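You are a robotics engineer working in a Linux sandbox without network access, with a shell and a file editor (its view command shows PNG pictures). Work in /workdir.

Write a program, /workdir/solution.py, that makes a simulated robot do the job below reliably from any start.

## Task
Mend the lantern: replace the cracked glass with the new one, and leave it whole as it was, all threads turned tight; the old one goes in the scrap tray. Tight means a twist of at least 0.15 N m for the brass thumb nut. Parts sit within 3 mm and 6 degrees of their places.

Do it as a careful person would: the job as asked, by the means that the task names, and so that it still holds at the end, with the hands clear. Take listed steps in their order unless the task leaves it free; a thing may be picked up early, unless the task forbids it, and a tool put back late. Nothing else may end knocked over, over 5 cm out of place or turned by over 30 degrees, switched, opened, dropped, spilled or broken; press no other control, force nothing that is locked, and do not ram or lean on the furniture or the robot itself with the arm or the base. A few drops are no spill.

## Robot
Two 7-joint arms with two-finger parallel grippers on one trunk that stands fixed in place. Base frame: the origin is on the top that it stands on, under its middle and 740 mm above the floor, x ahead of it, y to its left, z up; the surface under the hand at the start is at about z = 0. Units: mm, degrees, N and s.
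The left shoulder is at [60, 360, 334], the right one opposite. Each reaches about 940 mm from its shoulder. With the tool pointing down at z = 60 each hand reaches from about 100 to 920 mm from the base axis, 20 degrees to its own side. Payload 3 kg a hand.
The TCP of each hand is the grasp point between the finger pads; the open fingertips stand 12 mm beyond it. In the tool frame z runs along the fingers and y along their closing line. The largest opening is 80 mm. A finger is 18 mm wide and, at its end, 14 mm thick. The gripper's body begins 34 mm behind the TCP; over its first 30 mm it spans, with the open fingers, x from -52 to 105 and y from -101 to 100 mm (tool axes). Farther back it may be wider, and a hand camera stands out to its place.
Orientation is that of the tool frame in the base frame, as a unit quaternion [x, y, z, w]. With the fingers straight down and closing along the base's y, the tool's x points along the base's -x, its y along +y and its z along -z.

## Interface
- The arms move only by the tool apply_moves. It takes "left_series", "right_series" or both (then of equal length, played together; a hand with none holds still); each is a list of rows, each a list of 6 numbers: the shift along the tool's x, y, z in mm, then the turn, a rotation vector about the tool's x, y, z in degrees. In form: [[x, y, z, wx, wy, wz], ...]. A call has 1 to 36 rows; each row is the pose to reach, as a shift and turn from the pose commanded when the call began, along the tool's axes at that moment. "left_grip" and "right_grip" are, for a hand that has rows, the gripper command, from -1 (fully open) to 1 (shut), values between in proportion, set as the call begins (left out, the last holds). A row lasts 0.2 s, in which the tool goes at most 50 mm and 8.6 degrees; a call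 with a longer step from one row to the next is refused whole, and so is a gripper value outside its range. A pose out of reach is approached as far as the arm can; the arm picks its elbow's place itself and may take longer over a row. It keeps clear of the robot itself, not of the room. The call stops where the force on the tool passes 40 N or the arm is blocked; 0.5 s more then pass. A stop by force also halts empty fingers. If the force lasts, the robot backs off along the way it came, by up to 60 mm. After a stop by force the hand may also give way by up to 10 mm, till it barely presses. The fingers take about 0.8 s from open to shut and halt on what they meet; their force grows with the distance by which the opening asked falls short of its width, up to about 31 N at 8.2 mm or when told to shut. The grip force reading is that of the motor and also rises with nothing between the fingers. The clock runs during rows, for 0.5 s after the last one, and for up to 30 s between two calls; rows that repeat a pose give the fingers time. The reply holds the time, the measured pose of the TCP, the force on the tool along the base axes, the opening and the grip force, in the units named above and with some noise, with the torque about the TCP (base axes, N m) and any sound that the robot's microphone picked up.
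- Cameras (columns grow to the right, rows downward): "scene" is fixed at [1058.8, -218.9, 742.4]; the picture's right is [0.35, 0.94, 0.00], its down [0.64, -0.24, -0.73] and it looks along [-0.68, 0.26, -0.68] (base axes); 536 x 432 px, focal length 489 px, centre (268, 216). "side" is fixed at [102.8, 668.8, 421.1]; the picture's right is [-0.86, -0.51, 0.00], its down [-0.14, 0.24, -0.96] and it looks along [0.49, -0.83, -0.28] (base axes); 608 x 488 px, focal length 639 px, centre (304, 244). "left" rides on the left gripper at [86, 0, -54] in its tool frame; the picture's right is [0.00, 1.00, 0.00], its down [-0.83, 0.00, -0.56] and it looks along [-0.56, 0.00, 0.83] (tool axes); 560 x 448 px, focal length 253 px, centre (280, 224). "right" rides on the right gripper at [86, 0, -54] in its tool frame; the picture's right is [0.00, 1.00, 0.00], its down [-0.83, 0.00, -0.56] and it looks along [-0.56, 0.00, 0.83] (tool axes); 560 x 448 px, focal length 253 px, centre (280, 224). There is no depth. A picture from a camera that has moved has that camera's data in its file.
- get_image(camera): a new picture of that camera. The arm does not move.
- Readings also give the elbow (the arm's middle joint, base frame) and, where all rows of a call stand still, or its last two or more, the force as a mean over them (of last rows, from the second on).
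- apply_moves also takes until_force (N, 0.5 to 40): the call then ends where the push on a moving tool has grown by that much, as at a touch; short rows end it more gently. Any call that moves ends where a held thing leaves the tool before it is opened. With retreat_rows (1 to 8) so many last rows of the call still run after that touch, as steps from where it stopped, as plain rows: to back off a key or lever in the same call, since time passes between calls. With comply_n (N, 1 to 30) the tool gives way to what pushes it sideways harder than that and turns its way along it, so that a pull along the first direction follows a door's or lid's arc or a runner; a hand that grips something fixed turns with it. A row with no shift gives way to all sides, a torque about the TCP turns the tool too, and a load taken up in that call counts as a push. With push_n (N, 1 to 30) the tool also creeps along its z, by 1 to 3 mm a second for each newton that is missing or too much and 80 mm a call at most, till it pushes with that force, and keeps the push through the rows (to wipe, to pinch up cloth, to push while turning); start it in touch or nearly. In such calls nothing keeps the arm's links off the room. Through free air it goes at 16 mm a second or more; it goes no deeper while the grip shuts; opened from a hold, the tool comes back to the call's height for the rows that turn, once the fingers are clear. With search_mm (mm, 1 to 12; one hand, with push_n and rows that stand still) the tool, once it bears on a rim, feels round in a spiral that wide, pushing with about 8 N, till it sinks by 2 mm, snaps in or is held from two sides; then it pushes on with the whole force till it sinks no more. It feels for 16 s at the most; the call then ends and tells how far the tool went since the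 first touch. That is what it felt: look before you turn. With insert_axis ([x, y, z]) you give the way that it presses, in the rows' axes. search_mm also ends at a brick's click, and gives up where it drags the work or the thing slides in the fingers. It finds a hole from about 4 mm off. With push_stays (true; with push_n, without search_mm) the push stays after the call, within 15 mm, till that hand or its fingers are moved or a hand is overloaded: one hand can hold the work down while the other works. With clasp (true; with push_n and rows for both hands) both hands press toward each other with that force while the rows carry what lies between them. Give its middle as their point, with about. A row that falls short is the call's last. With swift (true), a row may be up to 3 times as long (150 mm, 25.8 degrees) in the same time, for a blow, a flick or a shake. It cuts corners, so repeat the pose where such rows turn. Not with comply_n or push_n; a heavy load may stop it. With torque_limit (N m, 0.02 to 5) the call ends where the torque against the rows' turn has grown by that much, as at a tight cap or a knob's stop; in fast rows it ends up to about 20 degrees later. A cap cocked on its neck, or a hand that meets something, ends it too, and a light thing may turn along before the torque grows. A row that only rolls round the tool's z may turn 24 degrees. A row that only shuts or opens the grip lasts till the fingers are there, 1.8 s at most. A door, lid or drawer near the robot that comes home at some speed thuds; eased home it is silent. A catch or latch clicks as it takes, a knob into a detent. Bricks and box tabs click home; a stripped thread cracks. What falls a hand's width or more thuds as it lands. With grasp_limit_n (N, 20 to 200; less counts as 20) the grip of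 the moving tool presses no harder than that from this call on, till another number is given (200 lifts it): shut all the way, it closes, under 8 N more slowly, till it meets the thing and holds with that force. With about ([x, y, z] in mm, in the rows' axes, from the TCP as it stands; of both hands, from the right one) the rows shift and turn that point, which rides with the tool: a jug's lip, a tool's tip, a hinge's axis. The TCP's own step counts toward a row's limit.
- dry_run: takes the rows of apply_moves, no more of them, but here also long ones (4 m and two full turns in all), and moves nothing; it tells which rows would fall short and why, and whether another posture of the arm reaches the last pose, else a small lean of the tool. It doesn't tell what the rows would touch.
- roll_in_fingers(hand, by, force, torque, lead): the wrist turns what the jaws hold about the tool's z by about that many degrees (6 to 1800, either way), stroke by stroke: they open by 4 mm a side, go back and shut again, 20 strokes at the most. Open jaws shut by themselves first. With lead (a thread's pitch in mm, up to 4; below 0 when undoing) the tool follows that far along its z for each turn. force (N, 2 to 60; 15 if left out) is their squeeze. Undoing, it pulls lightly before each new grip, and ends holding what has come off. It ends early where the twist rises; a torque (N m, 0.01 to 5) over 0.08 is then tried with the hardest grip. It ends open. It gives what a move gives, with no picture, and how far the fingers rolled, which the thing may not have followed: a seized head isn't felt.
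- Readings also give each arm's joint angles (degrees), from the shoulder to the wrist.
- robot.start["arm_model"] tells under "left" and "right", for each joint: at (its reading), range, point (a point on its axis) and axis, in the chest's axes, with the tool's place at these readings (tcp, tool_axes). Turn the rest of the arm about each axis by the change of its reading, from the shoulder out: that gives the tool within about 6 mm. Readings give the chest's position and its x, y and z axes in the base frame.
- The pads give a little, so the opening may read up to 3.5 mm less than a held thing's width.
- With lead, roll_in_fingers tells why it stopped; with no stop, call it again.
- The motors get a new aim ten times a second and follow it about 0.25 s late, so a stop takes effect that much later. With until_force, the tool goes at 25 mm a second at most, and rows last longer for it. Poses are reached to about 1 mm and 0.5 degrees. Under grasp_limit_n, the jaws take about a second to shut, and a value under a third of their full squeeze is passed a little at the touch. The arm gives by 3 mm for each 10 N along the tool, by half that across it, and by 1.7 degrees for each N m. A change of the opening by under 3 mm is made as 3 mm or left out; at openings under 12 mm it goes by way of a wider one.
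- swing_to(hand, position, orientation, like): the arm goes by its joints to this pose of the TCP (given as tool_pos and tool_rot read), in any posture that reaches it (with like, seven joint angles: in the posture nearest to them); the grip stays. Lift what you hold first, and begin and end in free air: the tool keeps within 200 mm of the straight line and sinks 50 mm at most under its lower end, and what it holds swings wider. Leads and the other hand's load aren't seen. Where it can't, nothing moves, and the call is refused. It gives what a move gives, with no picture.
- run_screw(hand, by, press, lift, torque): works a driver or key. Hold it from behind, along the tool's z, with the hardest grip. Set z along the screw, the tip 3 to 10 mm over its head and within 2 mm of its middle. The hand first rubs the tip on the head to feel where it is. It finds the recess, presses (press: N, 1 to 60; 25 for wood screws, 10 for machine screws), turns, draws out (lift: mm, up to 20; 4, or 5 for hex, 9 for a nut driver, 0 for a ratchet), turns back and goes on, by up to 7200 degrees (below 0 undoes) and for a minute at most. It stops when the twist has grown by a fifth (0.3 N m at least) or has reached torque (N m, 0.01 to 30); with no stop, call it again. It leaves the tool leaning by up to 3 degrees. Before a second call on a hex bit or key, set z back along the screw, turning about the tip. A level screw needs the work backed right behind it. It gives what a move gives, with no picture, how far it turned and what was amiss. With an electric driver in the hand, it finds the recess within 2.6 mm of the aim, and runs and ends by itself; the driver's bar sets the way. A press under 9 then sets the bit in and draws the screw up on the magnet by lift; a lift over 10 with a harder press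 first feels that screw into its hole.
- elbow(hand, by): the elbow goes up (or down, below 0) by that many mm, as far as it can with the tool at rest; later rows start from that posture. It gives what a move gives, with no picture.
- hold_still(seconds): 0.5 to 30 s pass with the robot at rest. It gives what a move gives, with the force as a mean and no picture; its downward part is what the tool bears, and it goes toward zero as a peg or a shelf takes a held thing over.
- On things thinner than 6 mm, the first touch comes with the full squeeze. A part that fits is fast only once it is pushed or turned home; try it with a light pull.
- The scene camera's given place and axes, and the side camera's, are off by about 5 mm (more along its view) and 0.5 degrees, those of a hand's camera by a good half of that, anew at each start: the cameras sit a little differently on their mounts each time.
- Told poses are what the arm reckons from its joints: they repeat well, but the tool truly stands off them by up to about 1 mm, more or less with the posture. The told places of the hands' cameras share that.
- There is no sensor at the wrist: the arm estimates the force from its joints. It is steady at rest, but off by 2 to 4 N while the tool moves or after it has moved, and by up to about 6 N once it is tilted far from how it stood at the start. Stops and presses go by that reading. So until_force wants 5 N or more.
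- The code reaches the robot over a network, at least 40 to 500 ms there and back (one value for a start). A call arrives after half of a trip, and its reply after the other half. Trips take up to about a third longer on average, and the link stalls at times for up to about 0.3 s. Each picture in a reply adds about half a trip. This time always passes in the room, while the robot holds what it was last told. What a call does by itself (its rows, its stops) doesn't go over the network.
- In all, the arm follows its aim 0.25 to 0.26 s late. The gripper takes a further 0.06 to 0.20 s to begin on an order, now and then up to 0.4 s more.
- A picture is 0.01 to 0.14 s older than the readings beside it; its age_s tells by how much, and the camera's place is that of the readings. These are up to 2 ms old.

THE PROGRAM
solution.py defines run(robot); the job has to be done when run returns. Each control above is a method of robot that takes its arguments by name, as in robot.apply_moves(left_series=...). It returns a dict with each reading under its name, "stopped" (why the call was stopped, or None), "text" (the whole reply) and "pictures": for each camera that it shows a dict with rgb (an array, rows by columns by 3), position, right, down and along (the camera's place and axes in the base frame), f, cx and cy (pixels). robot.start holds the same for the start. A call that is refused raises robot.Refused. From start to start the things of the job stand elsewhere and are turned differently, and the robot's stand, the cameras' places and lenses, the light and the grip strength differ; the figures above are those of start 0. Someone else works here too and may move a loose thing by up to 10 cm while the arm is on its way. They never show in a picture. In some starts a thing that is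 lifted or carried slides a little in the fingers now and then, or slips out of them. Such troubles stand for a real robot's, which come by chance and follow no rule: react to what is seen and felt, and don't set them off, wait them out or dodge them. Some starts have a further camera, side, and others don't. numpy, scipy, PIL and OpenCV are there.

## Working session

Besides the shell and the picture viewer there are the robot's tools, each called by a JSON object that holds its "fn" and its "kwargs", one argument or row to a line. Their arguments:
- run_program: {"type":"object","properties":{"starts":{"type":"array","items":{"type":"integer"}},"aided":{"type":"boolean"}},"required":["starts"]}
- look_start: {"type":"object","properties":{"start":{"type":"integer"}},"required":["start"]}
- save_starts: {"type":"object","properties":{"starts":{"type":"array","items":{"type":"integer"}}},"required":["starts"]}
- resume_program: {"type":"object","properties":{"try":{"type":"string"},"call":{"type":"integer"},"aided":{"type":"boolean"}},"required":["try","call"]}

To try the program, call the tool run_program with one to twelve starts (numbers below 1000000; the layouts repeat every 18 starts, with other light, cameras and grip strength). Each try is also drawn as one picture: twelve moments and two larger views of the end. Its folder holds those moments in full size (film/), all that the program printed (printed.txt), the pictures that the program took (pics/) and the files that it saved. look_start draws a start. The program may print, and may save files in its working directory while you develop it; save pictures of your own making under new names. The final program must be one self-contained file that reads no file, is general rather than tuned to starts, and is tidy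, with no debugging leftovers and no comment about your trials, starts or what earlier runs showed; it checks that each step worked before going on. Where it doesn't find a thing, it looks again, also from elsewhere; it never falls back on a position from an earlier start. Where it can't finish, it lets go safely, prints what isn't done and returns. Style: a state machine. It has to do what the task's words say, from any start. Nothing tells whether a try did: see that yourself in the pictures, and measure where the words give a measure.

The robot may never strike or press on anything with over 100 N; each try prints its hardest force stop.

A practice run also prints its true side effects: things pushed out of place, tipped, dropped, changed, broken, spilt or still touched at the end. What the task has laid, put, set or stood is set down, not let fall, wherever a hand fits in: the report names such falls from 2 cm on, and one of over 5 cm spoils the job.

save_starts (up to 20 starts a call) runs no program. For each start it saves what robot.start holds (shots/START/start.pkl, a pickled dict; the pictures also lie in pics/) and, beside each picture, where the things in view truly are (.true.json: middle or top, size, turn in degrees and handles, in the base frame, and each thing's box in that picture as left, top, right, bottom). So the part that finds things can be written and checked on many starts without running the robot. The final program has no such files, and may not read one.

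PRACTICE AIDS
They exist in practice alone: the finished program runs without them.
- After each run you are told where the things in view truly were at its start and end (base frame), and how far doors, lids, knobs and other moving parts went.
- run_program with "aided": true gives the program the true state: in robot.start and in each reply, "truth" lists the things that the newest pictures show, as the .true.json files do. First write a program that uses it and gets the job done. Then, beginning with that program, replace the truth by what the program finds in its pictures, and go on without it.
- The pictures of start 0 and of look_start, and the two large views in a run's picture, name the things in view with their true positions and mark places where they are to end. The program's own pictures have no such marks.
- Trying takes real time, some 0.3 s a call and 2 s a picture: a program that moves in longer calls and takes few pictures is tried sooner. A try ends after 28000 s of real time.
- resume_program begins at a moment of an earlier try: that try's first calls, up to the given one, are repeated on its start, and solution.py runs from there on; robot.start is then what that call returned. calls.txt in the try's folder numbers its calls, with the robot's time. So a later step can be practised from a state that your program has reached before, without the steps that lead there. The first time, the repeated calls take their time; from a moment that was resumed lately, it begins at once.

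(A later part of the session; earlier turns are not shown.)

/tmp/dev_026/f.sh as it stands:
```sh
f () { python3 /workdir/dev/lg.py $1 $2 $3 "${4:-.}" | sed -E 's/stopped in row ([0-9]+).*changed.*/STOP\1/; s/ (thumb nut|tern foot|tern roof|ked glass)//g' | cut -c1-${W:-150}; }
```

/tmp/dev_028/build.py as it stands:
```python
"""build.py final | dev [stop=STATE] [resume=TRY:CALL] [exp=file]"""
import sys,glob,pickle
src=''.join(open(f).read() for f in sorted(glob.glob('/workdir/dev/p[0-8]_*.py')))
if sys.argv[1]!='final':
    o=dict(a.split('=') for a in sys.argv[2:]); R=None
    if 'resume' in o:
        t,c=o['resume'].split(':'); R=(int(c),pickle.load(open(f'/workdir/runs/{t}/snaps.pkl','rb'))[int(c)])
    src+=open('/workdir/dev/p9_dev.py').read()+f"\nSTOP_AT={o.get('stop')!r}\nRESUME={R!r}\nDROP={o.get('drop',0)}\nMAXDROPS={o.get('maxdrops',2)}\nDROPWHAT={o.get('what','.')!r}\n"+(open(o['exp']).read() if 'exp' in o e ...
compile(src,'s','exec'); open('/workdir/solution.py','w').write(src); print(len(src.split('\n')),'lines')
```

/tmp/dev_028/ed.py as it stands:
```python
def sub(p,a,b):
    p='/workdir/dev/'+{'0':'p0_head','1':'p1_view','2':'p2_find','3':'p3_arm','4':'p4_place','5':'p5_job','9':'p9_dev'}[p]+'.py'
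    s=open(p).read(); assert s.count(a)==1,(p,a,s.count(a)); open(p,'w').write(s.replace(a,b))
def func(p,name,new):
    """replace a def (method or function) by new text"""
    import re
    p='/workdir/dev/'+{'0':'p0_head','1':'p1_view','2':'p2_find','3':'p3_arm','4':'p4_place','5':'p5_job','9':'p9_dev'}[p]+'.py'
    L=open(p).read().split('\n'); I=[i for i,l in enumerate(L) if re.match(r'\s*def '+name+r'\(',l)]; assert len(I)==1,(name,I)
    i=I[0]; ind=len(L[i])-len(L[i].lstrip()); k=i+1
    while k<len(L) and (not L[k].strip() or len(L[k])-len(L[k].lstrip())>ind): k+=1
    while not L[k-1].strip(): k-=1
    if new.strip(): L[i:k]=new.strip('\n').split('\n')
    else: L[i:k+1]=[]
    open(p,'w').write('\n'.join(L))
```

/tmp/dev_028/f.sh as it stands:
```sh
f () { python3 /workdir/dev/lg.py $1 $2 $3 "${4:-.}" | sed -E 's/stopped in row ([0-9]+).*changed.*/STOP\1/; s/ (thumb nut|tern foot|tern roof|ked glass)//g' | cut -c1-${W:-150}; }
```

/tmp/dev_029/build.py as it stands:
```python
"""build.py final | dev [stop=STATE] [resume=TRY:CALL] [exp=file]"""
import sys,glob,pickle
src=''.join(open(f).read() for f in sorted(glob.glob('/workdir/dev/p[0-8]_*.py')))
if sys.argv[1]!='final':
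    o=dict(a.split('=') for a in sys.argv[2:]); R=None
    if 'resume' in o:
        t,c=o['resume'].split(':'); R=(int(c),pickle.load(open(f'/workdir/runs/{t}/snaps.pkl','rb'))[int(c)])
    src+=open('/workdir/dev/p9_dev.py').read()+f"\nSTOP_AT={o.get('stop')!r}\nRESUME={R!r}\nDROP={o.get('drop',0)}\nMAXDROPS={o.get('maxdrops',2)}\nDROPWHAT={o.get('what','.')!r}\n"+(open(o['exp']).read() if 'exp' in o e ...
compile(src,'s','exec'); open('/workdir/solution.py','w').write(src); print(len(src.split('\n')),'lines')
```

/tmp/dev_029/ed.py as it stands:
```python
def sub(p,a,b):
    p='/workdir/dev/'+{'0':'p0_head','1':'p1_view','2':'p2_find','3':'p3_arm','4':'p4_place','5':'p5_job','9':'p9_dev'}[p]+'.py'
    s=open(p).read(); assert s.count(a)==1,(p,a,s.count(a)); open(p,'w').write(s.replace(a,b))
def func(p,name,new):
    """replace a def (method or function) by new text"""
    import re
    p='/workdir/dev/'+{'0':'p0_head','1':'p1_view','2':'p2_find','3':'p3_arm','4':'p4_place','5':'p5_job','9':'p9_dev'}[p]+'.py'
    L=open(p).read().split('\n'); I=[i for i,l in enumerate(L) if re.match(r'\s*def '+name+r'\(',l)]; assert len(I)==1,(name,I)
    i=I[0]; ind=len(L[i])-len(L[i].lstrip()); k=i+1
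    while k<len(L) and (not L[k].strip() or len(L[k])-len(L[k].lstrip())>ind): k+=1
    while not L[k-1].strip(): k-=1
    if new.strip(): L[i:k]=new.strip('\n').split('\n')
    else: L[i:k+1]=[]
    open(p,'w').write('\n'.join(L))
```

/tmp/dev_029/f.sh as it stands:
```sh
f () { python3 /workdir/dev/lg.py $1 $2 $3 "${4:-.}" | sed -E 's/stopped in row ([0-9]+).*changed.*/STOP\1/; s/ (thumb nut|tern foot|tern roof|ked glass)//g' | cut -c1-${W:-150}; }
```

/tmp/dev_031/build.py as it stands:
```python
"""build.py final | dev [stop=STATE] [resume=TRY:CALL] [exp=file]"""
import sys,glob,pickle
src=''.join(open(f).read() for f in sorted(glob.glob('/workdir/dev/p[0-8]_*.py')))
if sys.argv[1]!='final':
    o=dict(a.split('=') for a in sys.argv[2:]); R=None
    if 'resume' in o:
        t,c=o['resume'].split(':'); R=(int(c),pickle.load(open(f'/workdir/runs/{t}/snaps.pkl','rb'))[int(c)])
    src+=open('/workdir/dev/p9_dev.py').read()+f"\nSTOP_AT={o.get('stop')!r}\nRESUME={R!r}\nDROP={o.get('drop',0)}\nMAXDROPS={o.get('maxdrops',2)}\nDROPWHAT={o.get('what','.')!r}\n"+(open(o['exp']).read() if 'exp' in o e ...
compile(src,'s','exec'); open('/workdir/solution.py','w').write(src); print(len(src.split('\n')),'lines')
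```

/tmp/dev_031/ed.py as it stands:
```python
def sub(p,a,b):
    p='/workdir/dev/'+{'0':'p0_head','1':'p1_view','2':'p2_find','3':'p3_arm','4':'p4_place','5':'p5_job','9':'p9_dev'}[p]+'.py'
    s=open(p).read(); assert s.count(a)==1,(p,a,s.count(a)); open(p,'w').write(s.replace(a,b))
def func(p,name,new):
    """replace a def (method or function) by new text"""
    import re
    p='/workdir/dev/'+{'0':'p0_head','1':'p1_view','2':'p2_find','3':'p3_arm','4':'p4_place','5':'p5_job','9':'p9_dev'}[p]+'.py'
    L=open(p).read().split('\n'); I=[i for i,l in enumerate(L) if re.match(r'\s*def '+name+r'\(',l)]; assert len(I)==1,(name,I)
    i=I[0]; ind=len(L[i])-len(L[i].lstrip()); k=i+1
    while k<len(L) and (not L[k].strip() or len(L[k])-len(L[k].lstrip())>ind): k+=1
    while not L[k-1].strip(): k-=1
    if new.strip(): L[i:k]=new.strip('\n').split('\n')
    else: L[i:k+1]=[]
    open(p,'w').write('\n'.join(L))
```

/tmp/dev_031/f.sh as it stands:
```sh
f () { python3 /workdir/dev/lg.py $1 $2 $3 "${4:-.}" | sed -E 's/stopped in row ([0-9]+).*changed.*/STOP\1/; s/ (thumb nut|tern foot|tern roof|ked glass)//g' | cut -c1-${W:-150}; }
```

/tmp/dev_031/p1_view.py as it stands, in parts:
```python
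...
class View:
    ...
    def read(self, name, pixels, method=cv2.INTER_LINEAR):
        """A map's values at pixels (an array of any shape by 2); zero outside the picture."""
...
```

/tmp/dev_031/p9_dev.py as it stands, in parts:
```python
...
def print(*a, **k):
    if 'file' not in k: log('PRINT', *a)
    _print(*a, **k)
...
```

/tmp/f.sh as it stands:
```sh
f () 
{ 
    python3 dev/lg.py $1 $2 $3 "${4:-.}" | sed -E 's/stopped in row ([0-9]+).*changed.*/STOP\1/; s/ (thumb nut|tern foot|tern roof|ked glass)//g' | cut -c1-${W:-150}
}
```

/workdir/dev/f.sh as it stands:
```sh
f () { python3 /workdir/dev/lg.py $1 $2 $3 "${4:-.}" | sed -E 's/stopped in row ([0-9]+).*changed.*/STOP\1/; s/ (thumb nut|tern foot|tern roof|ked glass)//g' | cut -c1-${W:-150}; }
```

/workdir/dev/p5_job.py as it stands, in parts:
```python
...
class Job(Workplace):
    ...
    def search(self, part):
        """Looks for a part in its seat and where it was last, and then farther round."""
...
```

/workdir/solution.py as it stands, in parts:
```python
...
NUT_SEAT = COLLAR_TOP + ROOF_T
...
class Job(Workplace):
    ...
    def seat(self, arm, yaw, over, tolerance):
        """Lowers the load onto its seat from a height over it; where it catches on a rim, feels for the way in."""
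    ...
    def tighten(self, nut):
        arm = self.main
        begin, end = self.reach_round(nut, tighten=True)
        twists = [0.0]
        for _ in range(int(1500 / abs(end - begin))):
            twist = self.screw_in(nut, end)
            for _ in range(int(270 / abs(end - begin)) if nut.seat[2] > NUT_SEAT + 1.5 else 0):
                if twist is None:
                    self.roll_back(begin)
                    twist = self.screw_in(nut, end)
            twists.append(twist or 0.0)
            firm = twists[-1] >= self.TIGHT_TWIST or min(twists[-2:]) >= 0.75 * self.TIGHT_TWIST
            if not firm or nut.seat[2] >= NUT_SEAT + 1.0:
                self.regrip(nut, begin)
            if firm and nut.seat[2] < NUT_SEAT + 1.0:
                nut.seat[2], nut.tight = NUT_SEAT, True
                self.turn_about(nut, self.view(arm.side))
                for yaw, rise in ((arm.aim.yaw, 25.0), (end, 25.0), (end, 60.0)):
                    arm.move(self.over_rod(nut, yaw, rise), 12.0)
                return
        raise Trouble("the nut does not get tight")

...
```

```bash
cd /workdir; cat > /tmp/e.py <<'E'
import sys; sys.path.insert(0,'/workdir/dev')
from ed import *
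sub('5','''                nut.seat[2], nut.tight = NUT_SEAT, True
''','''                nut.seat[2], nut.tight = NUT_SEAT, True
                print(f"A nut is tight: it bore {twists[-1]:.2f} N m.")
''')
E
python3 /tmp/e.py
rm -f runs/02[0-9]_*/views.pkl runs/030_*/views.pkl; df -h /workdir | tail -1; python3 dev/build.py dev drop=0.3 maxdrops=2
```

```text
/dev/vda        252G   11G   71G  14% /
2263 lines
```

{"fn": "run_program", "kwargs": {
  "starts": [246,247,248,249,250,251,252,253,254,255,256,257],
  "aided": true
}}

```text
start 246: the program ran to its end; ended at 1372 s after 969 calls; force stops 0; side effects: none; picture: runs/034_start246/film.png
truly, at the start (base frame, mm): glass middle [396.0, 155.0, 55.0], turned -115.0 degrees; lantern roof middle [389.0, -35.0, 161.0], turned 135.0 degrees; brass thumb nut middle [428.0, -74.0, 137.0], turned 135.0 degrees; brass thumb nut middle [350.0, 3.0, 137.0], turned 135.0 degrees; cracked glass middle [389.0, -35.0, 73.0], turned 135.0 degrees; lantern scrap top [603.0, -77.0, 4.0], turned 125.0 degrees; scrap tray middle [603.0, -77.0, 18.0], turned 125.0 degrees
truly, at the end (base frame, mm): glass middle [386.0, -41.0, 73.0], turned -13.0 degrees; lantern roof middle [387.0, -41.0, 161.0], turned 138.0 degrees; brass thumb nut middle [427.0, -79.0, 137.0], turned -110.0 degrees; brass thumb nut middle [346.0, -5.0, 137.0], turned -135.0 degrees; cracked glass middle [603.0, -82.0, 59.0], turned 28.0 degrees; lantern scrap top [603.0, -77.0, 4.0], turned 125.0 degrees; leaflet middle [210.0, -202.0, 133.0], turned 147.0 degrees; lantern foot middle [386.0, -42.0, 71.0], turned 137.0 degrees
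SEAT_ROOF: the roof left the fingers
SEAT_ROOF: the roof left the fingers
A nut is tight: it bore 0.46 N m.
A nut is tight: it bore 0.34 N m.
The lantern is mended, and the cracked glass is in the tray.

start 247: the program ran to its end; ended at 1660 s after 1006 calls; force stops 0; side effects: none; picture: runs/034_start247/film.png
truly, at the start (base frame, mm): glass middle [343.0, 17.0, 55.0], turned -150.0 degrees; lantern roof middle [460.0, -106.0, 161.0], turned 135.0 degrees; brass thumb nut middle [498.0, -145.0, 137.0], turned 135.0 degrees; brass thumb nut middle [421.0, -67.0, 137.0], turned 135.0 degrees; cracked glass middle [460.0, -106.0, 73.0], turned 135.0 degrees; lantern scrap top [611.0, -290.0, 4.0], turned 106.0 degrees; leaflet middle [323.0, -333.0, 133.0], turned 133.0 degrees; scrap tray middle [611.0, -290.0, 18.0], turned 106.0 degrees; lantern foot middle [460.0, -106.0, 71.0], turned 135.0 degrees
truly, at the end (base frame, mm): glass middle [458.0, -103.0, 73.0], turned -68.0 degrees; lantern roof middle [459.0, -102.0, 161.0], turned -43.0 degrees; brass thumb nut middle [499.0, -141.0, 137.0], turned 23.0 degrees; brass thumb nut middle [419.0, -65.0, 137.0], turned -45.0 degrees; cracked glass middle [606.0, -297.0, 59.0], turned 9.0 degrees; lantern scrap top [611.0, -290.0, 4.0], turned 106.0 degrees; leaflet middle [323.0, -333.0, 133.0], turned 133.0 degrees; lantern foot middle [459.0, -103.0, 71.0], turned 136.0 degrees
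PUT_ASIDE: the roof left the fingers
SEAT_ROOF: the roof left the fingers
A nut is tight: it bore 0.36 N m.
A nut is tight: it bore 0.23 N m.
The lantern is mended, and the cracked glass is in the tray.

start 248: the program ran to its end; ended at 1654 s after 1041 calls; force stops 0; side effects: none; picture: runs/034_start248/film.png
truly, at the start (base frame, mm): glass middle [319.0, 72.0, 55.0], turned 102.0 degrees; lantern roof middle [389.0, -35.0, 161.0], turned 135.0 degrees; brass thumb nut middle [428.0, -74.0, 137.0], turned 135.0 degrees; brass thumb nut middle [350.0, 3.0, 137.0], turned 135.0 degrees; cracked glass middle [389.0, -35.0, 73.0], turned 135.0 degrees; lantern scrap top [635.0, -96.0, 4.0], turned 128.0 degrees; leaflet middle [240.0, -212.0, 133.0], turned 146.0 degrees; lantern foot middle [389.0, -35.0, 71.0], turned 135.0 degrees; scrap tray middle [635.0, -96.0, 18.0], turned 128.0 degrees
truly, at the end (base frame, mm): glass middle [387.0, -28.0, 73.0], turned 145.0 degrees; lantern roof middle [388.0, -28.0, 161.0], turned 132.0 degrees; brass thumb nut middle [424.0, -69.0, 137.0], turned 138.0 degrees; brass thumb nut middle [350.0, 12.0, 137.0], turned 36.0 degrees; cracked glass middle [633.0, -100.0, 59.0], turned 99.0 degrees; lantern scrap top [635.0, -96.0, 4.0], turned 128.0 degrees; leaflet middle [240.0, -212.0, 133.0], turned 146.0 degrees; lantern foot middle [387.0, -29.0, 71.0], turned 132.0 degrees
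SEAT_GLASS: the new glass left the fingers
SEAT_ROOF: the roof left the fingers
A nut is tight: it bore 0.45 N m.
PICK_UP: the nut has moved
A nut is tight: it bore 0.42 N m.
The lantern is mended, and the cracked glass is in the tray.

start 249: the program ran to its end; ended at 1462 s after 922 calls; force stops 0; side effects: none; picture: runs/034_start249/film.png
truly, at the start (base frame, mm): glass middle [445.0, 69.0, 55.0], turned -163.0 degrees; lantern roof middle [460.0, -106.0, 161.0], turned 135.0 degrees; brass thumb nut middle [499.0, -145.0, 137.0], turned 135.0 degrees; brass thumb nut middle [421.0, -67.0, 137.0], turned 135.0 degrees; cracked glass middle [460.0, -106.0, 73.0], turned 135.0 degrees; lantern scrap top [628.0, -291.0, 4.0], turned 147.0 degrees; leaflet middle [369.0, -372.0, 133.0], turned 126.0 degrees; scrap tray middle [628.0, -291.0, 18.0], turned 147.0 degrees
truly, at the end (base frame, mm): glass middle [462.0, -101.0, 73.0], turned -55.0 degrees; lantern roof middle [462.0, -100.0, 161.0], turned 134.0 degrees; brass thumb nut middle [500.0, -141.0, 137.0], turned 63.0 degrees; brass thumb nut middle [423.0, -62.0, 137.0], turned -112.0 degrees; cracked glass middle [626.0, -285.0, 59.0], turned 10.0 degrees; lantern scrap top [628.0, -291.0, 4.0], turned 147.0 degrees; leaflet middle [369.0, -372.0, 133.0], turned 126.0 degrees
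PUT_ASIDE: the nut left the fingers
PUT_ASIDE: the nut left the fingers
A nut is tight: it bore 0.29 N m.
A nut is tight: it bore 0.30 N m.
The lantern is mended, and the cracked glass is in the tray.

start 250: the program ran to its end; ended at 1712 s after 1221 calls; force stops 0; side effects: none; picture: runs/034_start250/film.png
truly, at the start (base frame, mm): glass middle [363.0, 68.0, 55.0], turned -171.0 degrees; lantern roof middle [460.0, -35.0, 161.0], turned 135.0 degrees; brass thumb nut middle [499.0, -74.0, 137.0], turned 135.0 degrees; brass thumb nut middle [421.0, 4.0, 137.0], turned 135.0 degrees; cracked glass middle [460.0, -35.0, 73.0], turned 135.0 degrees; lantern scrap top [611.0, -198.0, 4.0], turned 164.0 degrees; scrap tray middle [611.0, -198.0, 18.0], turned 164.0 degrees; leaflet middle [229.0, -167.0, 133.0], turned 142.0 degrees; lantern foot middle [460.0, -35.0, 71.0], turned 135.0 degrees
truly, at the end (base frame, mm): glass middle [457.0, -39.0, 73.0], turned 3.0 degrees; lantern roof middle [457.0, -39.0, 161.0], turned 134.0 degrees; brass thumb nut middle [495.0, -79.0, 137.0], turned 179.0 degrees; brass thumb nut middle [418.0, 0.0, 137.0], turned 2.0 degrees; cracked glass middle [610.0, -199.0, 59.0], turned -56.0 degrees; lantern scrap top [611.0, -198.0, 4.0], turned 164.0 degrees; lantern foot middle [457.0, -39.0, 71.0], turned 134.0 degrees
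SCRAP: the cracked glass left the fingers
SEARCH: the cracked glass is not in sight
PUT_ASIDE: the cracked glass left the fingers
A nut is tight: it bore 0.48 N m.
A nut is tight: it bore 0.41 N m.
The lantern is mended, and the cracked glass is in the tray.

start 251: the program ran to its end; ended at 1442 s after 1044 calls; force stops 0; side effects: none; picture: runs/034_start251/film.png
truly, at the start (base frame, mm): glass middle [194.0, 44.0, 55.0], turned 175.0 degrees; lantern roof middle [318.0, -35.0, 161.0], turned 135.0 degrees; brass thumb nut middle [357.0, -74.0, 137.0], turned 135.0 degrees; brass thumb nut middle [279.0, 4.0, 137.0], turned 135.0 degrees; cracked glass middle [318.0, -35.0, 73.0], turned 135.0 degrees; lantern scrap top [451.0, -172.0, 4.0], turned 154.0 degrees; scrap tray middle [451.0, -172.0, 18.0], turned 154.0 degrees
truly, at the end (base frame, mm): glass middle [311.0, -28.0, 73.0], turned 2.0 degrees; lantern roof middle [312.0, -28.0, 161.0], turned 128.0 degrees; brass thumb nut middle [346.0, -72.0, 137.0], turned -120.0 degrees; brass thumb nut middle [278.0, 14.0, 137.0], turned -143.0 degrees; cracked glass middle [455.0, -177.0, 31.0], turned 131.0 degrees; lantern scrap top [450.0, -174.0, 4.0], turned 154.0 degrees; leaflet middle [234.0, -270.0, 133.0], turned 136.0 degrees; scrap tray middle [450.0, -174.0, 18.0], turned 154.0 degrees
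PUT_ASIDE: the nut left the fingers
SCRAP: the cracked glass left the fingers
A nut is tight: it bore 0.30 N m.
PICK_UP: the hand met something on its way to the nut
PICK_UP: the hand met something on its way to the nut
PICK_UP: the hand met something on its way to the nut
A nut is tight: it bore 0.23 N m.
The lantern is mended, and the cracked glass is in the tray.

start 252: the program ran to its end; ended at 1830 s after 1031 calls; force stops 0; side effects: none; picture: runs/034_start252/film.png
truly, at the start (base frame, mm): glass middle [233.0, 79.0, 55.0], turned 7.0 degrees; lantern roof middle [389.0, -35.0, 161.0], turned 135.0 degrees; brass thumb nut middle [428.0, -74.0, 137.0], turned 135.0 degrees; brass thumb nut middle [350.0, 4.0, 137.0], turned 135.0 degrees; cracked glass middle [389.0, -35.0, 73.0], turned 135.0 degrees; lantern scrap top [620.0, -150.0, 4.0], turned 154.0 degrees; scrap tray middle [620.0, -150.0, 18.0], turned 154.0 degrees; leaflet middle [225.0, -255.0, 133.0], turned 126.0 degrees; lantern foot middle [389.0, -35.0, 71.0], turned 135.0 degrees
truly, at the end (base frame, mm): glass middle [386.0, -39.0, 73.0], turned 102.0 degrees; lantern roof middle [386.0, -39.0, 161.0], turned 135.0 degrees; brass thumb nut middle [426.0, -78.0, 137.0], turned 107.0 degrees; brass thumb nut middle [347.0, -1.0, 137.0], turned 110.0 degrees; cracked glass middle [613.0, -155.0, 59.0], turned 23.0 degrees; lantern scrap top [620.0, -150.0, 4.0], turned 154.0 degrees; leaflet middle [225.0, -255.0, 133.0], turned 126.0 degrees
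SEAT_GLASS: the new glass left the fingers
PUT_ASIDE: the new glass left the fingers
PUT_ASIDE: the new glass does not stand where it should
SEAT_GLASS: the new glass has slid in the fingers
SEAT_ROOF: the roof has slid in the fingers
A nut is tight: it bore 0.30 N m.
A nut is tight: it bore 0.39 N m.
The lantern is mended, and the cracked glass is in the tray.

start 253: the program ran to its end; ended at 1017 s after 723 calls; force stops 0; side effects: none; picture: runs/034_start253/film.png
truly, at the start (base frame, mm): glass middle [400.0, 156.0, 55.0], turned -89.0 degrees; lantern roof middle [460.0, -35.0, 161.0], turned 135.0 degrees; brass thumb nut middle [499.0, -74.0, 137.0], turned 135.0 degrees; brass thumb nut middle [421.0, 4.0, 137.0], turned 135.0 degrees; cracked glass middle [460.0, -35.0, 73.0], turned 135.0 degrees; lantern scrap top [539.0, -205.0, 4.0], turned 38.0 degrees; scrap tray middle [539.0, -205.0, 18.0], turned 38.0 degrees; lantern foot middle [460.0, -35.0, 71.0], turned 135.0 degrees
truly, at the end (base frame, mm): glass middle [400.0, 156.0, 55.0], turned -89.0 degrees; lantern roof middle [459.0, -35.0, 161.0], turned 134.0 degrees; brass thumb nut middle [476.0, 5.0, 28.0], turned 7.0 degrees; brass thumb nut middle [653.0, -106.0, 6.0], turned 46.0 degrees; cracked glass middle [459.0, -36.0, 73.0], turned 134.0 degrees; lantern scrap top [539.0, -205.0, 4.0], turned 38.0 degrees
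PUT_ASIDE: the nut left the fingers
SEARCH: the nut is not in sight
SEARCH: the nut is not in sight
SEARCH: the nut is not in sight
Not done: the cracked glass is not in its place; the new glass is not in its place; the nut is not tight; the nut is not tight.

start 254: the program ran to its end; ended at 1444 s after 1047 calls; force stops 0; side effects: none; picture: runs/034_start254/film.png
truly, at the start (base frame, mm): glass middle [354.0, 132.0, 55.0], turned 0.0 degrees; lantern roof middle [460.0, -35.0, 161.0], turned 135.0 degrees; brass thumb nut middle [499.0, -74.0, 137.0], turned 135.0 degrees; brass thumb nut middle [421.0, 4.0, 137.0], turned 135.0 degrees; cracked glass middle [460.0, -35.0, 73.0], turned 135.0 degrees; lantern scrap top [639.0, -162.0, 4.0], turned 156.0 degrees; leaflet middle [250.0, -149.0, 133.0], turned 143.0 degrees; scrap tray middle [639.0, -162.0, 18.0], turned 156.0 degrees; lantern foot middle [460.0, -35.0, 71.0], turned 135.0 degrees
truly, at the end (base frame, mm): glass middle [463.0, -29.0, 73.0], turned 113.0 degrees; lantern roof middle [464.0, -30.0, 161.0], turned -42.0 degrees; brass thumb nut middle [505.0, -67.0, 137.0], turned -72.0 degrees; brass thumb nut middle [422.0, 6.0, 137.0], turned -103.0 degrees; cracked glass middle [634.0, -159.0, 59.0], turned 21.0 degrees; lantern scrap top [639.0, -162.0, 4.0], turned 156.0 degrees; lantern foot middle [463.0, -31.0, 71.0], turned 139.0 degrees
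SEAT_ROOF: the roof left the fingers
PICK_UP: the right arm finds no way
PICK_UP: the right arm finds no way
PUT_ASIDE: the roof left the fingers
PICK_UP: the right arm finds no way
PICK_UP: the right arm finds no way
A nut is tight: it bore 0.36 N m.
SET_NUT: the nut has slid in the fingers
A nut is tight: it bore 0.32 N m.
The lantern is mended, and the cracked glass is in the tray.

start 255: the program ran to its end; ended at 1443 s after 912 calls; force stops 0; side effects: none; picture: runs/034_start255/film.png
truly, at the start (base frame, mm): glass middle [506.0, 138.0, 55.0], turned 4.0 degrees; lantern roof middle [495.0, -71.0, 161.0], turned 135.0 degrees; brass thumb nut middle [534.0, -110.0, 137.0], turned 135.0 degrees; brass thumb nut middle [456.0, -32.0, 137.0], turned 135.0 degrees; cracked glass middle [495.0, -71.0, 73.0], turned 135.0 degrees; lantern scrap top [712.0, -217.0, 4.0], turned 155.0 degrees; leaflet middle [279.0, -258.0, 133.0], turned 135.0 degrees; lantern foot middle [495.0, -71.0, 71.0], turned 135.0 degrees; scrap tray middle [712.0, -217.0, 18.0], turned 155.0 degrees
truly, at the end (base frame, mm): glass middle [489.0, -74.0, 73.0], turned 85.0 degrees; lantern roof middle [489.0, -73.0, 161.0], turned -40.0 degrees; brass thumb nut middle [531.0, -110.0, 137.0], turned 156.0 degrees; brass thumb nut middle [447.0, -39.0, 137.0], turned -81.0 degrees; cracked glass middle [716.0, -218.0, 59.0], turned 75.0 degrees; lantern scrap top [712.0, -217.0, 4.0], turned 155.0 degrees
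PUT_ASIDE: the nut left the fingers
SEAT_ROOF: the roof left the fingers
SEAT_ROOF: the roof does not go into its place
SEAT_ROOF: the lantern has moved
A nut is tight: it bore 0.46 N m.
A nut is tight: it bore 0.45 N m.
The lantern is mended, and the cracked glass is in the tray.

start 256: the program ran to its end; ended at 1242 s after 845 calls; force stops 0; side effects: none; picture: runs/034_start256/film.png
truly, at the start (base frame, mm): glass middle [306.0, 70.0, 55.0], turned 52.0 degrees; lantern roof middle [495.0, -71.0, 161.0], turned 135.0 degrees; brass thumb nut middle [534.0, -110.0, 137.0], turned 135.0 degrees; brass thumb nut middle [456.0, -32.0, 137.0], turned 135.0 degrees; cracked glass middle [495.0, -71.0, 73.0], turned 135.0 degrees; lantern scrap top [680.0, -188.0, 4.0], turned 132.0 degrees; leaflet middle [330.0, -237.0, 133.0], turned 128.0 degrees; lantern foot middle [495.0, -71.0, 71.0], turned 135.0 degrees; scrap tray middle [680.0, -188.0, 18.0], turned 132.0 degrees
truly, at the end (base frame, mm): glass middle [494.0, -75.0, 73.0], turned 160.0 degrees; lantern roof middle [494.0, -75.0, 161.0], turned 134.0 degrees; brass thumb nut middle [532.0, -114.0, 137.0], turned -157.0 degrees; brass thumb nut middle [456.0, -35.0, 137.0], turned -70.0 degrees; cracked glass middle [672.0, -187.0, 59.0], turned 18.0 degrees; lantern scrap top [680.0, -188.0, 4.0], turned 132.0 degrees; leaflet middle [330.0, -237.0, 133.0], turned 128.0 degrees; lantern foot middle [494.0, -75.0, 71.0], turned 134.0 degrees
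PUT_ASIDE: the roof left the fingers
A nut is tight: it bore 0.45 N m.
SET_NUT: the nut left the fingers
A nut is tight: it bore 0.24 N m.
The lantern is mended, and the cracked glass is in the tray.

start 257: the program ran to its end; ended at 1370 s after 957 calls; force stops 0; side effects: none; picture: runs/034_start257/film.png
truly, at the start (base frame, mm): glass middle [314.0, 68.0, 55.0], turned 97.0 degrees; lantern roof middle [389.0, -35.0, 161.0], turned 135.0 degrees; brass thumb nut middle [428.0, -74.0, 137.0], turned 135.0 degrees; brass thumb nut middle [350.0, 4.0, 137.0], turned 135.0 degrees; cracked glass middle [389.0, -35.0, 73.0], turned 135.0 degrees; lantern scrap top [508.0, -178.0, 4.0], turned 110.0 degrees; scrap tray middle [508.0, -178.0, 18.0], turned 110.0 degrees; leaflet middle [193.0, -219.0, 133.0], turned 135.0 degrees; lantern foot middle [389.0, -35.0, 71.0], turned 135.0 degrees
truly, at the end (base frame, mm): glass middle [387.0, -38.0, 73.0], turned -58.0 degrees; lantern roof middle [387.0, -39.0, 161.0], turned 134.0 degrees; brass thumb nut middle [425.0, -78.0, 137.0], turned 134.0 degrees; brass thumb nut middle [349.0, 1.0, 137.0], turned -58.0 degrees; cracked glass middle [507.0, -181.0, 59.0], turned 24.0 degrees; lantern scrap top [508.0, -178.0, 4.0], turned 110.0 degrees; scrap tray middle [508.0, -178.0, 18.0], turned 110.0 degrees; lantern foot middle [387.0, -38.0, 71.0], turned 134.0 degrees
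SEAT_GLASS: the new glass left the fingers
A nut is tight: it bore 0.36 N m.
A nut is tight: it bore 0.29 N m.
The lantern is mended, and the cracked glass is in the tray.
```

```bash
cd /workdir; . dev/f.sh; n=$(grep -m1 "met something" runs/034_start251/dev.txt | sed 's/^\[\([0-9]*\).*/\1/'); W=150 f 034_start251 $((n-7)) $((n+32)) '\] [rl] [0-9]|PRINT|fit NUT' | head -34; cat > /tmp/t.py <<'E'
import re,glob,numpy as np
D=[];S=[]
for f in glob.glob('/workdir/runs/03[14]_*/dev.txt'):
    L=open(f).read().split('\n'); prev=None
    for i,l in enumerate(L):
        m=re.search(r'\] +([rl]) (\d+) (.*?)\[ *([-\d. ]+)\] y([-\d.]+) .* Tz([-\d.]+) w([\d.]+)',l)
        if m:
            cur=(m[1],np.array(m[4].split(),float),float(m[5]),float(m[6]),float(m[7]))
            if prev and prev[0]==cur[0] and np.abs(prev[1]-cur[1]).max()<0.3 and abs(prev[2]-cur[2])<0.2 and cur[4]>30 and prev[4]>30: D.append(cur[3]-prev[3])
            prev=cur
        m=re.search(r'TWIST ([-\d.]+)',l)
        if m: S.append(float(m[1]))
print(len(D),np.std(D),np.percentile(np.abs(D),[50,90,99])); print(sorted(S))
E
python3 /tmp/t.py
```

```text
[732] fit NUT [119] [449.1 -50.8 0. ] y0.0 t0.0 d[-0.3 0.4 0. ] s0.86 ok [449.0, -51.0, 6.0] y-139.0 t0 | [277.0, 13.0, 137.0] y-143.0 t0 
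[737] PRINT PICK_UP: the hand met something on its way to the nut 
[743] fit NUT [120] [449.1 -50.8 0. ] y0.0 t0.0 d[ 0. -0. 0.] s0.93 ok [449.0, -51.0, 6.0] y-139.0 t0 | [277.0, 13.0, 137.0] y-143.0 t0 
[748] PRINT PICK_UP: the hand met something on its way to the nut 
[765] fit NUT [121, 122, 123] [450.1 -52. 0. ] y0.0 t0.0 d[ 1. -1.1 0. ] s0.02 BAD [0. 0. 0. 0. 0. 0.] [449.0, -51.0, 6.0] y-139.0 t0 | [277.0, 13.0, 
[768] fit NUT [124] [447.9 -52.8 0. ] y0.0 t0.0 d[-1.3 -2. 0. ] s0.88 ok [449.0, -51.0, 6.0] y-139.0 t0 | [277.0, 13.0, 137.0] y-143.0 t0 
576 0.03536105042217887 [0.01 0.04 0.17]
[-0.07, -0.03, -0.03, -0.02, -0.02, -0.02, -0.02, -0.02, -0.02, -0.02, -0.02, -0.02, -0.02, -0.02, -0.02, -0.01, -0.01, -0.01, -0.01, -0.01, -0.01, -0.01, -0.01, -0.01, -0.01, -0.01, -0.01, -0.01, -0.01, -0.01, 0.0, 0.0, 0.0, 0.0, 0.0, 0.0, 0.0, 0.0, 0.0, 0.0, 0.0, 0.0, 0.0, 0.0, 0.0, 0.0, 0.0, 0.0, 0.0, 0.0, 0.0, 0.0, 0.0, 0.0, 0.0, 0.0, 0.0, 0.0, 0.0, 0.0, 0.0, 0.0, 0.0, 0.0, 0.0, 0.0, 0.0, 0.0, 0.0, 0.0, 0.01, 0.01, 0.01, 0.01, 0.01, 0.01, 0.01, 0.01, 0.01, 0.01, 0.01, 0.01, 0.01, 0.01, 0.01, 0.02, 0.02, 0.02, 0.02, 0.02, 0.02, 0.02, 0.02, 0.02, 0.02, 0.03, 0.03, 0.03, 0.04, 0.04, 0.05, 0.07, 0.08, 0.14, 0.14, 0.15, 0.15, 0.16, 0.16, 0.17, 0.18, 0.19, 0.2, 0.22, 0.23, 0.23, 0.23, 0.24, 0.26, 0.29, 0.29, 0.3, 0.3, 0.3, 0.3, 0.3, 0.31, 0.32, 0.34, 0.34, 0.35, 0.36, 0.36, 0.36, 0.36, 0.37, 0.38, 0.39, 0.39, 0.4, 0.41, 0.42, 0.43, 0.43, 0.45, 0.45, 0.45, 0.45, 0.46, 0.46, 0.46, 0.48, 0.49, 0.52]
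```

```bash
cd /workdir; . dev/f.sh; W=130 f 034_start251 728 790 'Tz|PRINT' | awk 'NR<9 || NR>22' | head -30; for r in runs/03[014]_*/dev.txt; do grep "TWIST\|STATE" $r | awk '/TWIST/{s=s" "$NF} /STATE/{if(s)printf "%s;", s; s=""}'; done | tr ';' '\n' | awk '{if($NF<0.27)printf "%s |", $0}'
```

```text
[728] r 4 [277.3 13.8 176.2] y-54.9 tilt0.1 e-13 F[-0.7, -0.1, 0.3] Tz-0.1 w32.2 g0.0 
[729] r 4 [276.3 13.3 211.4] y-54.8 tilt0.1 e-29 F[-1.0, -0.8, -2.0] Tz-0.03 w32.2 g0.1 
[731] r 14 G-0.1 [467.2 -68.2 87.4] y-45.3 tilt20.0 e5 F[1.1, -0.6, -1.0] Tz-0.1 w44.1 g0.1 
[733] r 2 [467.8 -69.3 87.6] y-45.3 tilt20.0 e4 F[0.9, -0.7, -0.7] Tz-0.18 w44.1 g0.0 
[734] r 2 [466.6 -69.2 87.6] y-45.7 tilt20.1 e4 F[0.6, -0.9, -1.2] Tz-0.12 w44.1 g0.0 
[735] r 2 [467.6 -68.4 88.8] y-45.7 tilt20.1 e4 F[0.2, -1.6, -1.3] Tz-0.13 w44.1 g0.0 
[736] r 16 {'until_force': 7.0} [451.3 -51.9 25.7] y-45.7 tilt19.9 e10 F[-1.1, 1.7, -1.2] Tz-0.06 w44.1 g0.0 STOP16
[737] r 8 [467.1 -69.6 88.1] y-45.7 tilt20.0 e4 F[-0.6, 1.2, -2.4] Tz-0.3 w44.1 g0.0 
[756] l 36 G-1.0 [446.9 -51.1 167.3] y23.5 tilt0.2 e-99 F[-3.1, 0.2, 2.9] Tz-0.01 w80.0 g0.0 
[757] l 2 G-1.0 [447.1 -50.9 120.5] y23.5 tilt0.2 e-109 F[-3.3, -1.2, 2.1] Tz0.0 w80.0 g0.0 
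[760] l 12 G-1.0 [447.1 -50.5 120.8] y-46.7 tilt0.1 e-153 F[-2.2, -2.2, 2.2] Tz0.09 w80.0 g0.1 
[761] l 0 {'hand': 'left', 'by': 300.0} [447. -51.2 121.4] y-46.7 tilt0.1 e-5 F[-4.2, -2.3, 1.2] Tz0.13 w80.0 g0.1 ['left hand out
[764] l 19 G-1.0 [447.2 -50.8 121.4] y-141.7 tilt0.2 e-34 F[-4.5, -1.3, 1.0] Tz0.13 w80.0 g0.0 
[767] l 18 G-0.1 [460.1 -72.6 87.2] y-58.7 tilt19.9 e-8 F[-3.5, -0.4, 1.4] Tz-0.09 w44.1 g0.0 
[769] l 2 [461.1 -74.5 87. ] y-58.7 tilt19.9 e-9 F[-3.8, 1.3, -0.6] Tz-0.06 w44.1 g0.0 
[770] l 2 [461.2 -74.4 87.1] y-58.7 tilt19.9 e-8 F[-3.7, 1.3, -0.4] Tz-0.07 w44.1 g0.2 
[771] l 15 {'until_force': 7.0} [450. -56. 26.7] y-58.2 tilt20.0 e-10 F[-3.1, 0.5, 1.6] Tz-0.1 w44.1 g0.1 STOP15
[772] l 8 [461. -75.6 87.8] y-58.7 tilt20.4 e-10 F[-2.6, -1.0, 0.1] Tz-0.19 w44.1 g0.0 
[772] PRINT PICK_UP: the hand met something on its way to the nut 
[773] l 1 G-0.3 [461. -75.5 87.7] y-58.7 tilt20.4 e-10 F[-2.6, -1.1, 0.3] Tz-0.19 w53.9 g0.2 
[775] l 16 {'until_force': 15.0} [519.6 -21.1 97.2] y-58.8 tilt0.4 e-9 F[-5.2, -2.3, 0.1] Tz0.05 w53.9 g0.2 
[777] l 9 [518.9 -19.5 379.7] y-58.8 tilt0.4 e-3 F[-3.8, -1.0, 1.0] Tz0.02 w53.9 g0.1 
[778] l 0 [336. 689.9 399.8] y50.1 tilt0.1 e34 F[-3.6, 0.0, 1.2] Tz0.03 w53.9 g0.0 
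[780] r 27 G-0.1 [479.7 -14.9 76. ] y50.4 tilt38.0 e77 F[0.3, -0.8, -1.2] Tz-0.13 w44.1 g0.0 
[782] r 2 [480.3 -13.6 75.6] y50.4 tilt37.9 e76 F[-0.4, -0.8, -1.0] Tz0.05 w44.1 g0.0 
[783] r 15 {'until_force': 7.0} [451.6 -48.4 17.7] y50.4 tilt37.9 e90 F[0.9, 1.0, 0.4] Tz0.01 w44.1 g0.0 
[785] r 2 [451.5 -48.4 17.5] y50.4 tilt37.9 e90 F[0.7, 1.1, 0.4] Tz0.03 w44.1 g0.0 
[786] r 2 [451.4 -48.4 16.5] y50.4 tilt37.9 e89 F[1.3, 0.2, 1.0] Tz-0.04 w44.1 g0.0 
[787] r 2 [450.9 -49.2 17.1] y50.3 tilt38.4 e90 F[0.7, 0.6, 1.3] Tz-0.01 w44.1 g0.0 
[788] r 1 G1.0 [450.9 -49.1 17.1] y50.3 tilt38.4 e90 F[0.8, 0.6, 1.4] Tz-0.01 w23.5 g32.3 
 0.0 0.01 0.0 0.01 0.02 0.07 0.24 | 0.0 0.0 0.21 | 0.0 0.0 -0.01 0.25 | -0.02 0.0 -0.01 0.01 0.0 -0.02 0.02 -0.02 -0.02 0.0 -0.03 0.0 0.0 0.07 0.26 | 0.01 -0.01 -0.01 0.0 -0.02 0.0 -0.01 -0.02 -0.01 -0.01 0.0 0.15 0.14 0.23 | 0.0 0.0 0.0 0.16 0.03 0.19 0.0 -0.02 0.2 | -0.01 0.0 0.22 | 0.01 0.04 -0.01 0.01 0.16 0.14 0.15 0.23 | -0.02 0.17 0.23 | 0.02 0.0 -0.01 0.24 |
```

```bash
cd /workdir; ls dev runs | head -80; grep -n "can_wait" -n dev/*.py; grep -n "MAX_TROUBLES" dev/*.py
```

```text
dev:
ba.py
build.py
cov.py
cov2.py
e1.py
e10.py
e2.py
e3.py
e4.py
e5.py
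e6.py
e7.py
e8.py
e9.py
e9lib.py
ed.py
f.sh
faces.py
geo.py
lg.py
lint.py
mont.py
mp.py
nn.py
nuthist.py
p0_head.py
p1_view.py
p2_find.py
p3_arm.py
p4_place.py
p5_job.py
p9_dev.py
sh.py
slips.py
sn.py
t1.py
t2.py
t3.py
t4.py
t5.py
t6.py
vw.py
x1.py
x2.py
x3.py
x4.py
x5.py
x6.py
x7.py
xlib.py

runs:
023_start10
023_start12
023_start14
023_start15
023_start16
023_start17
023_start6
023_start7
023_start9
024_start36
024_start39
024_start42
024_start43
024_start45
024_start46
024_start48
024_start50
024_start51
024_start52
024_start53
024_start61
025_start115
025_start133
025_start54
025_start55
025_start56
dev/p5_job.py:60:                if part.where is where and not self.can_wait(part):
dev/p5_job.py:72:    def can_wait(self, part):
dev/p5_job.py:27:    MAX_TROUBLES, MAX_VISITS = {State.SEARCH: 3, State.INSPECT: 3}, 20
dev/p5_job.py:92:            if self.setbacks >= self.MAX_TROUBLES.get(step[0], 7) or self.visits[step] >= self.MAX_VISITS:
dev/x4.py:3:    j.MAX_TROUBLES = 2
```

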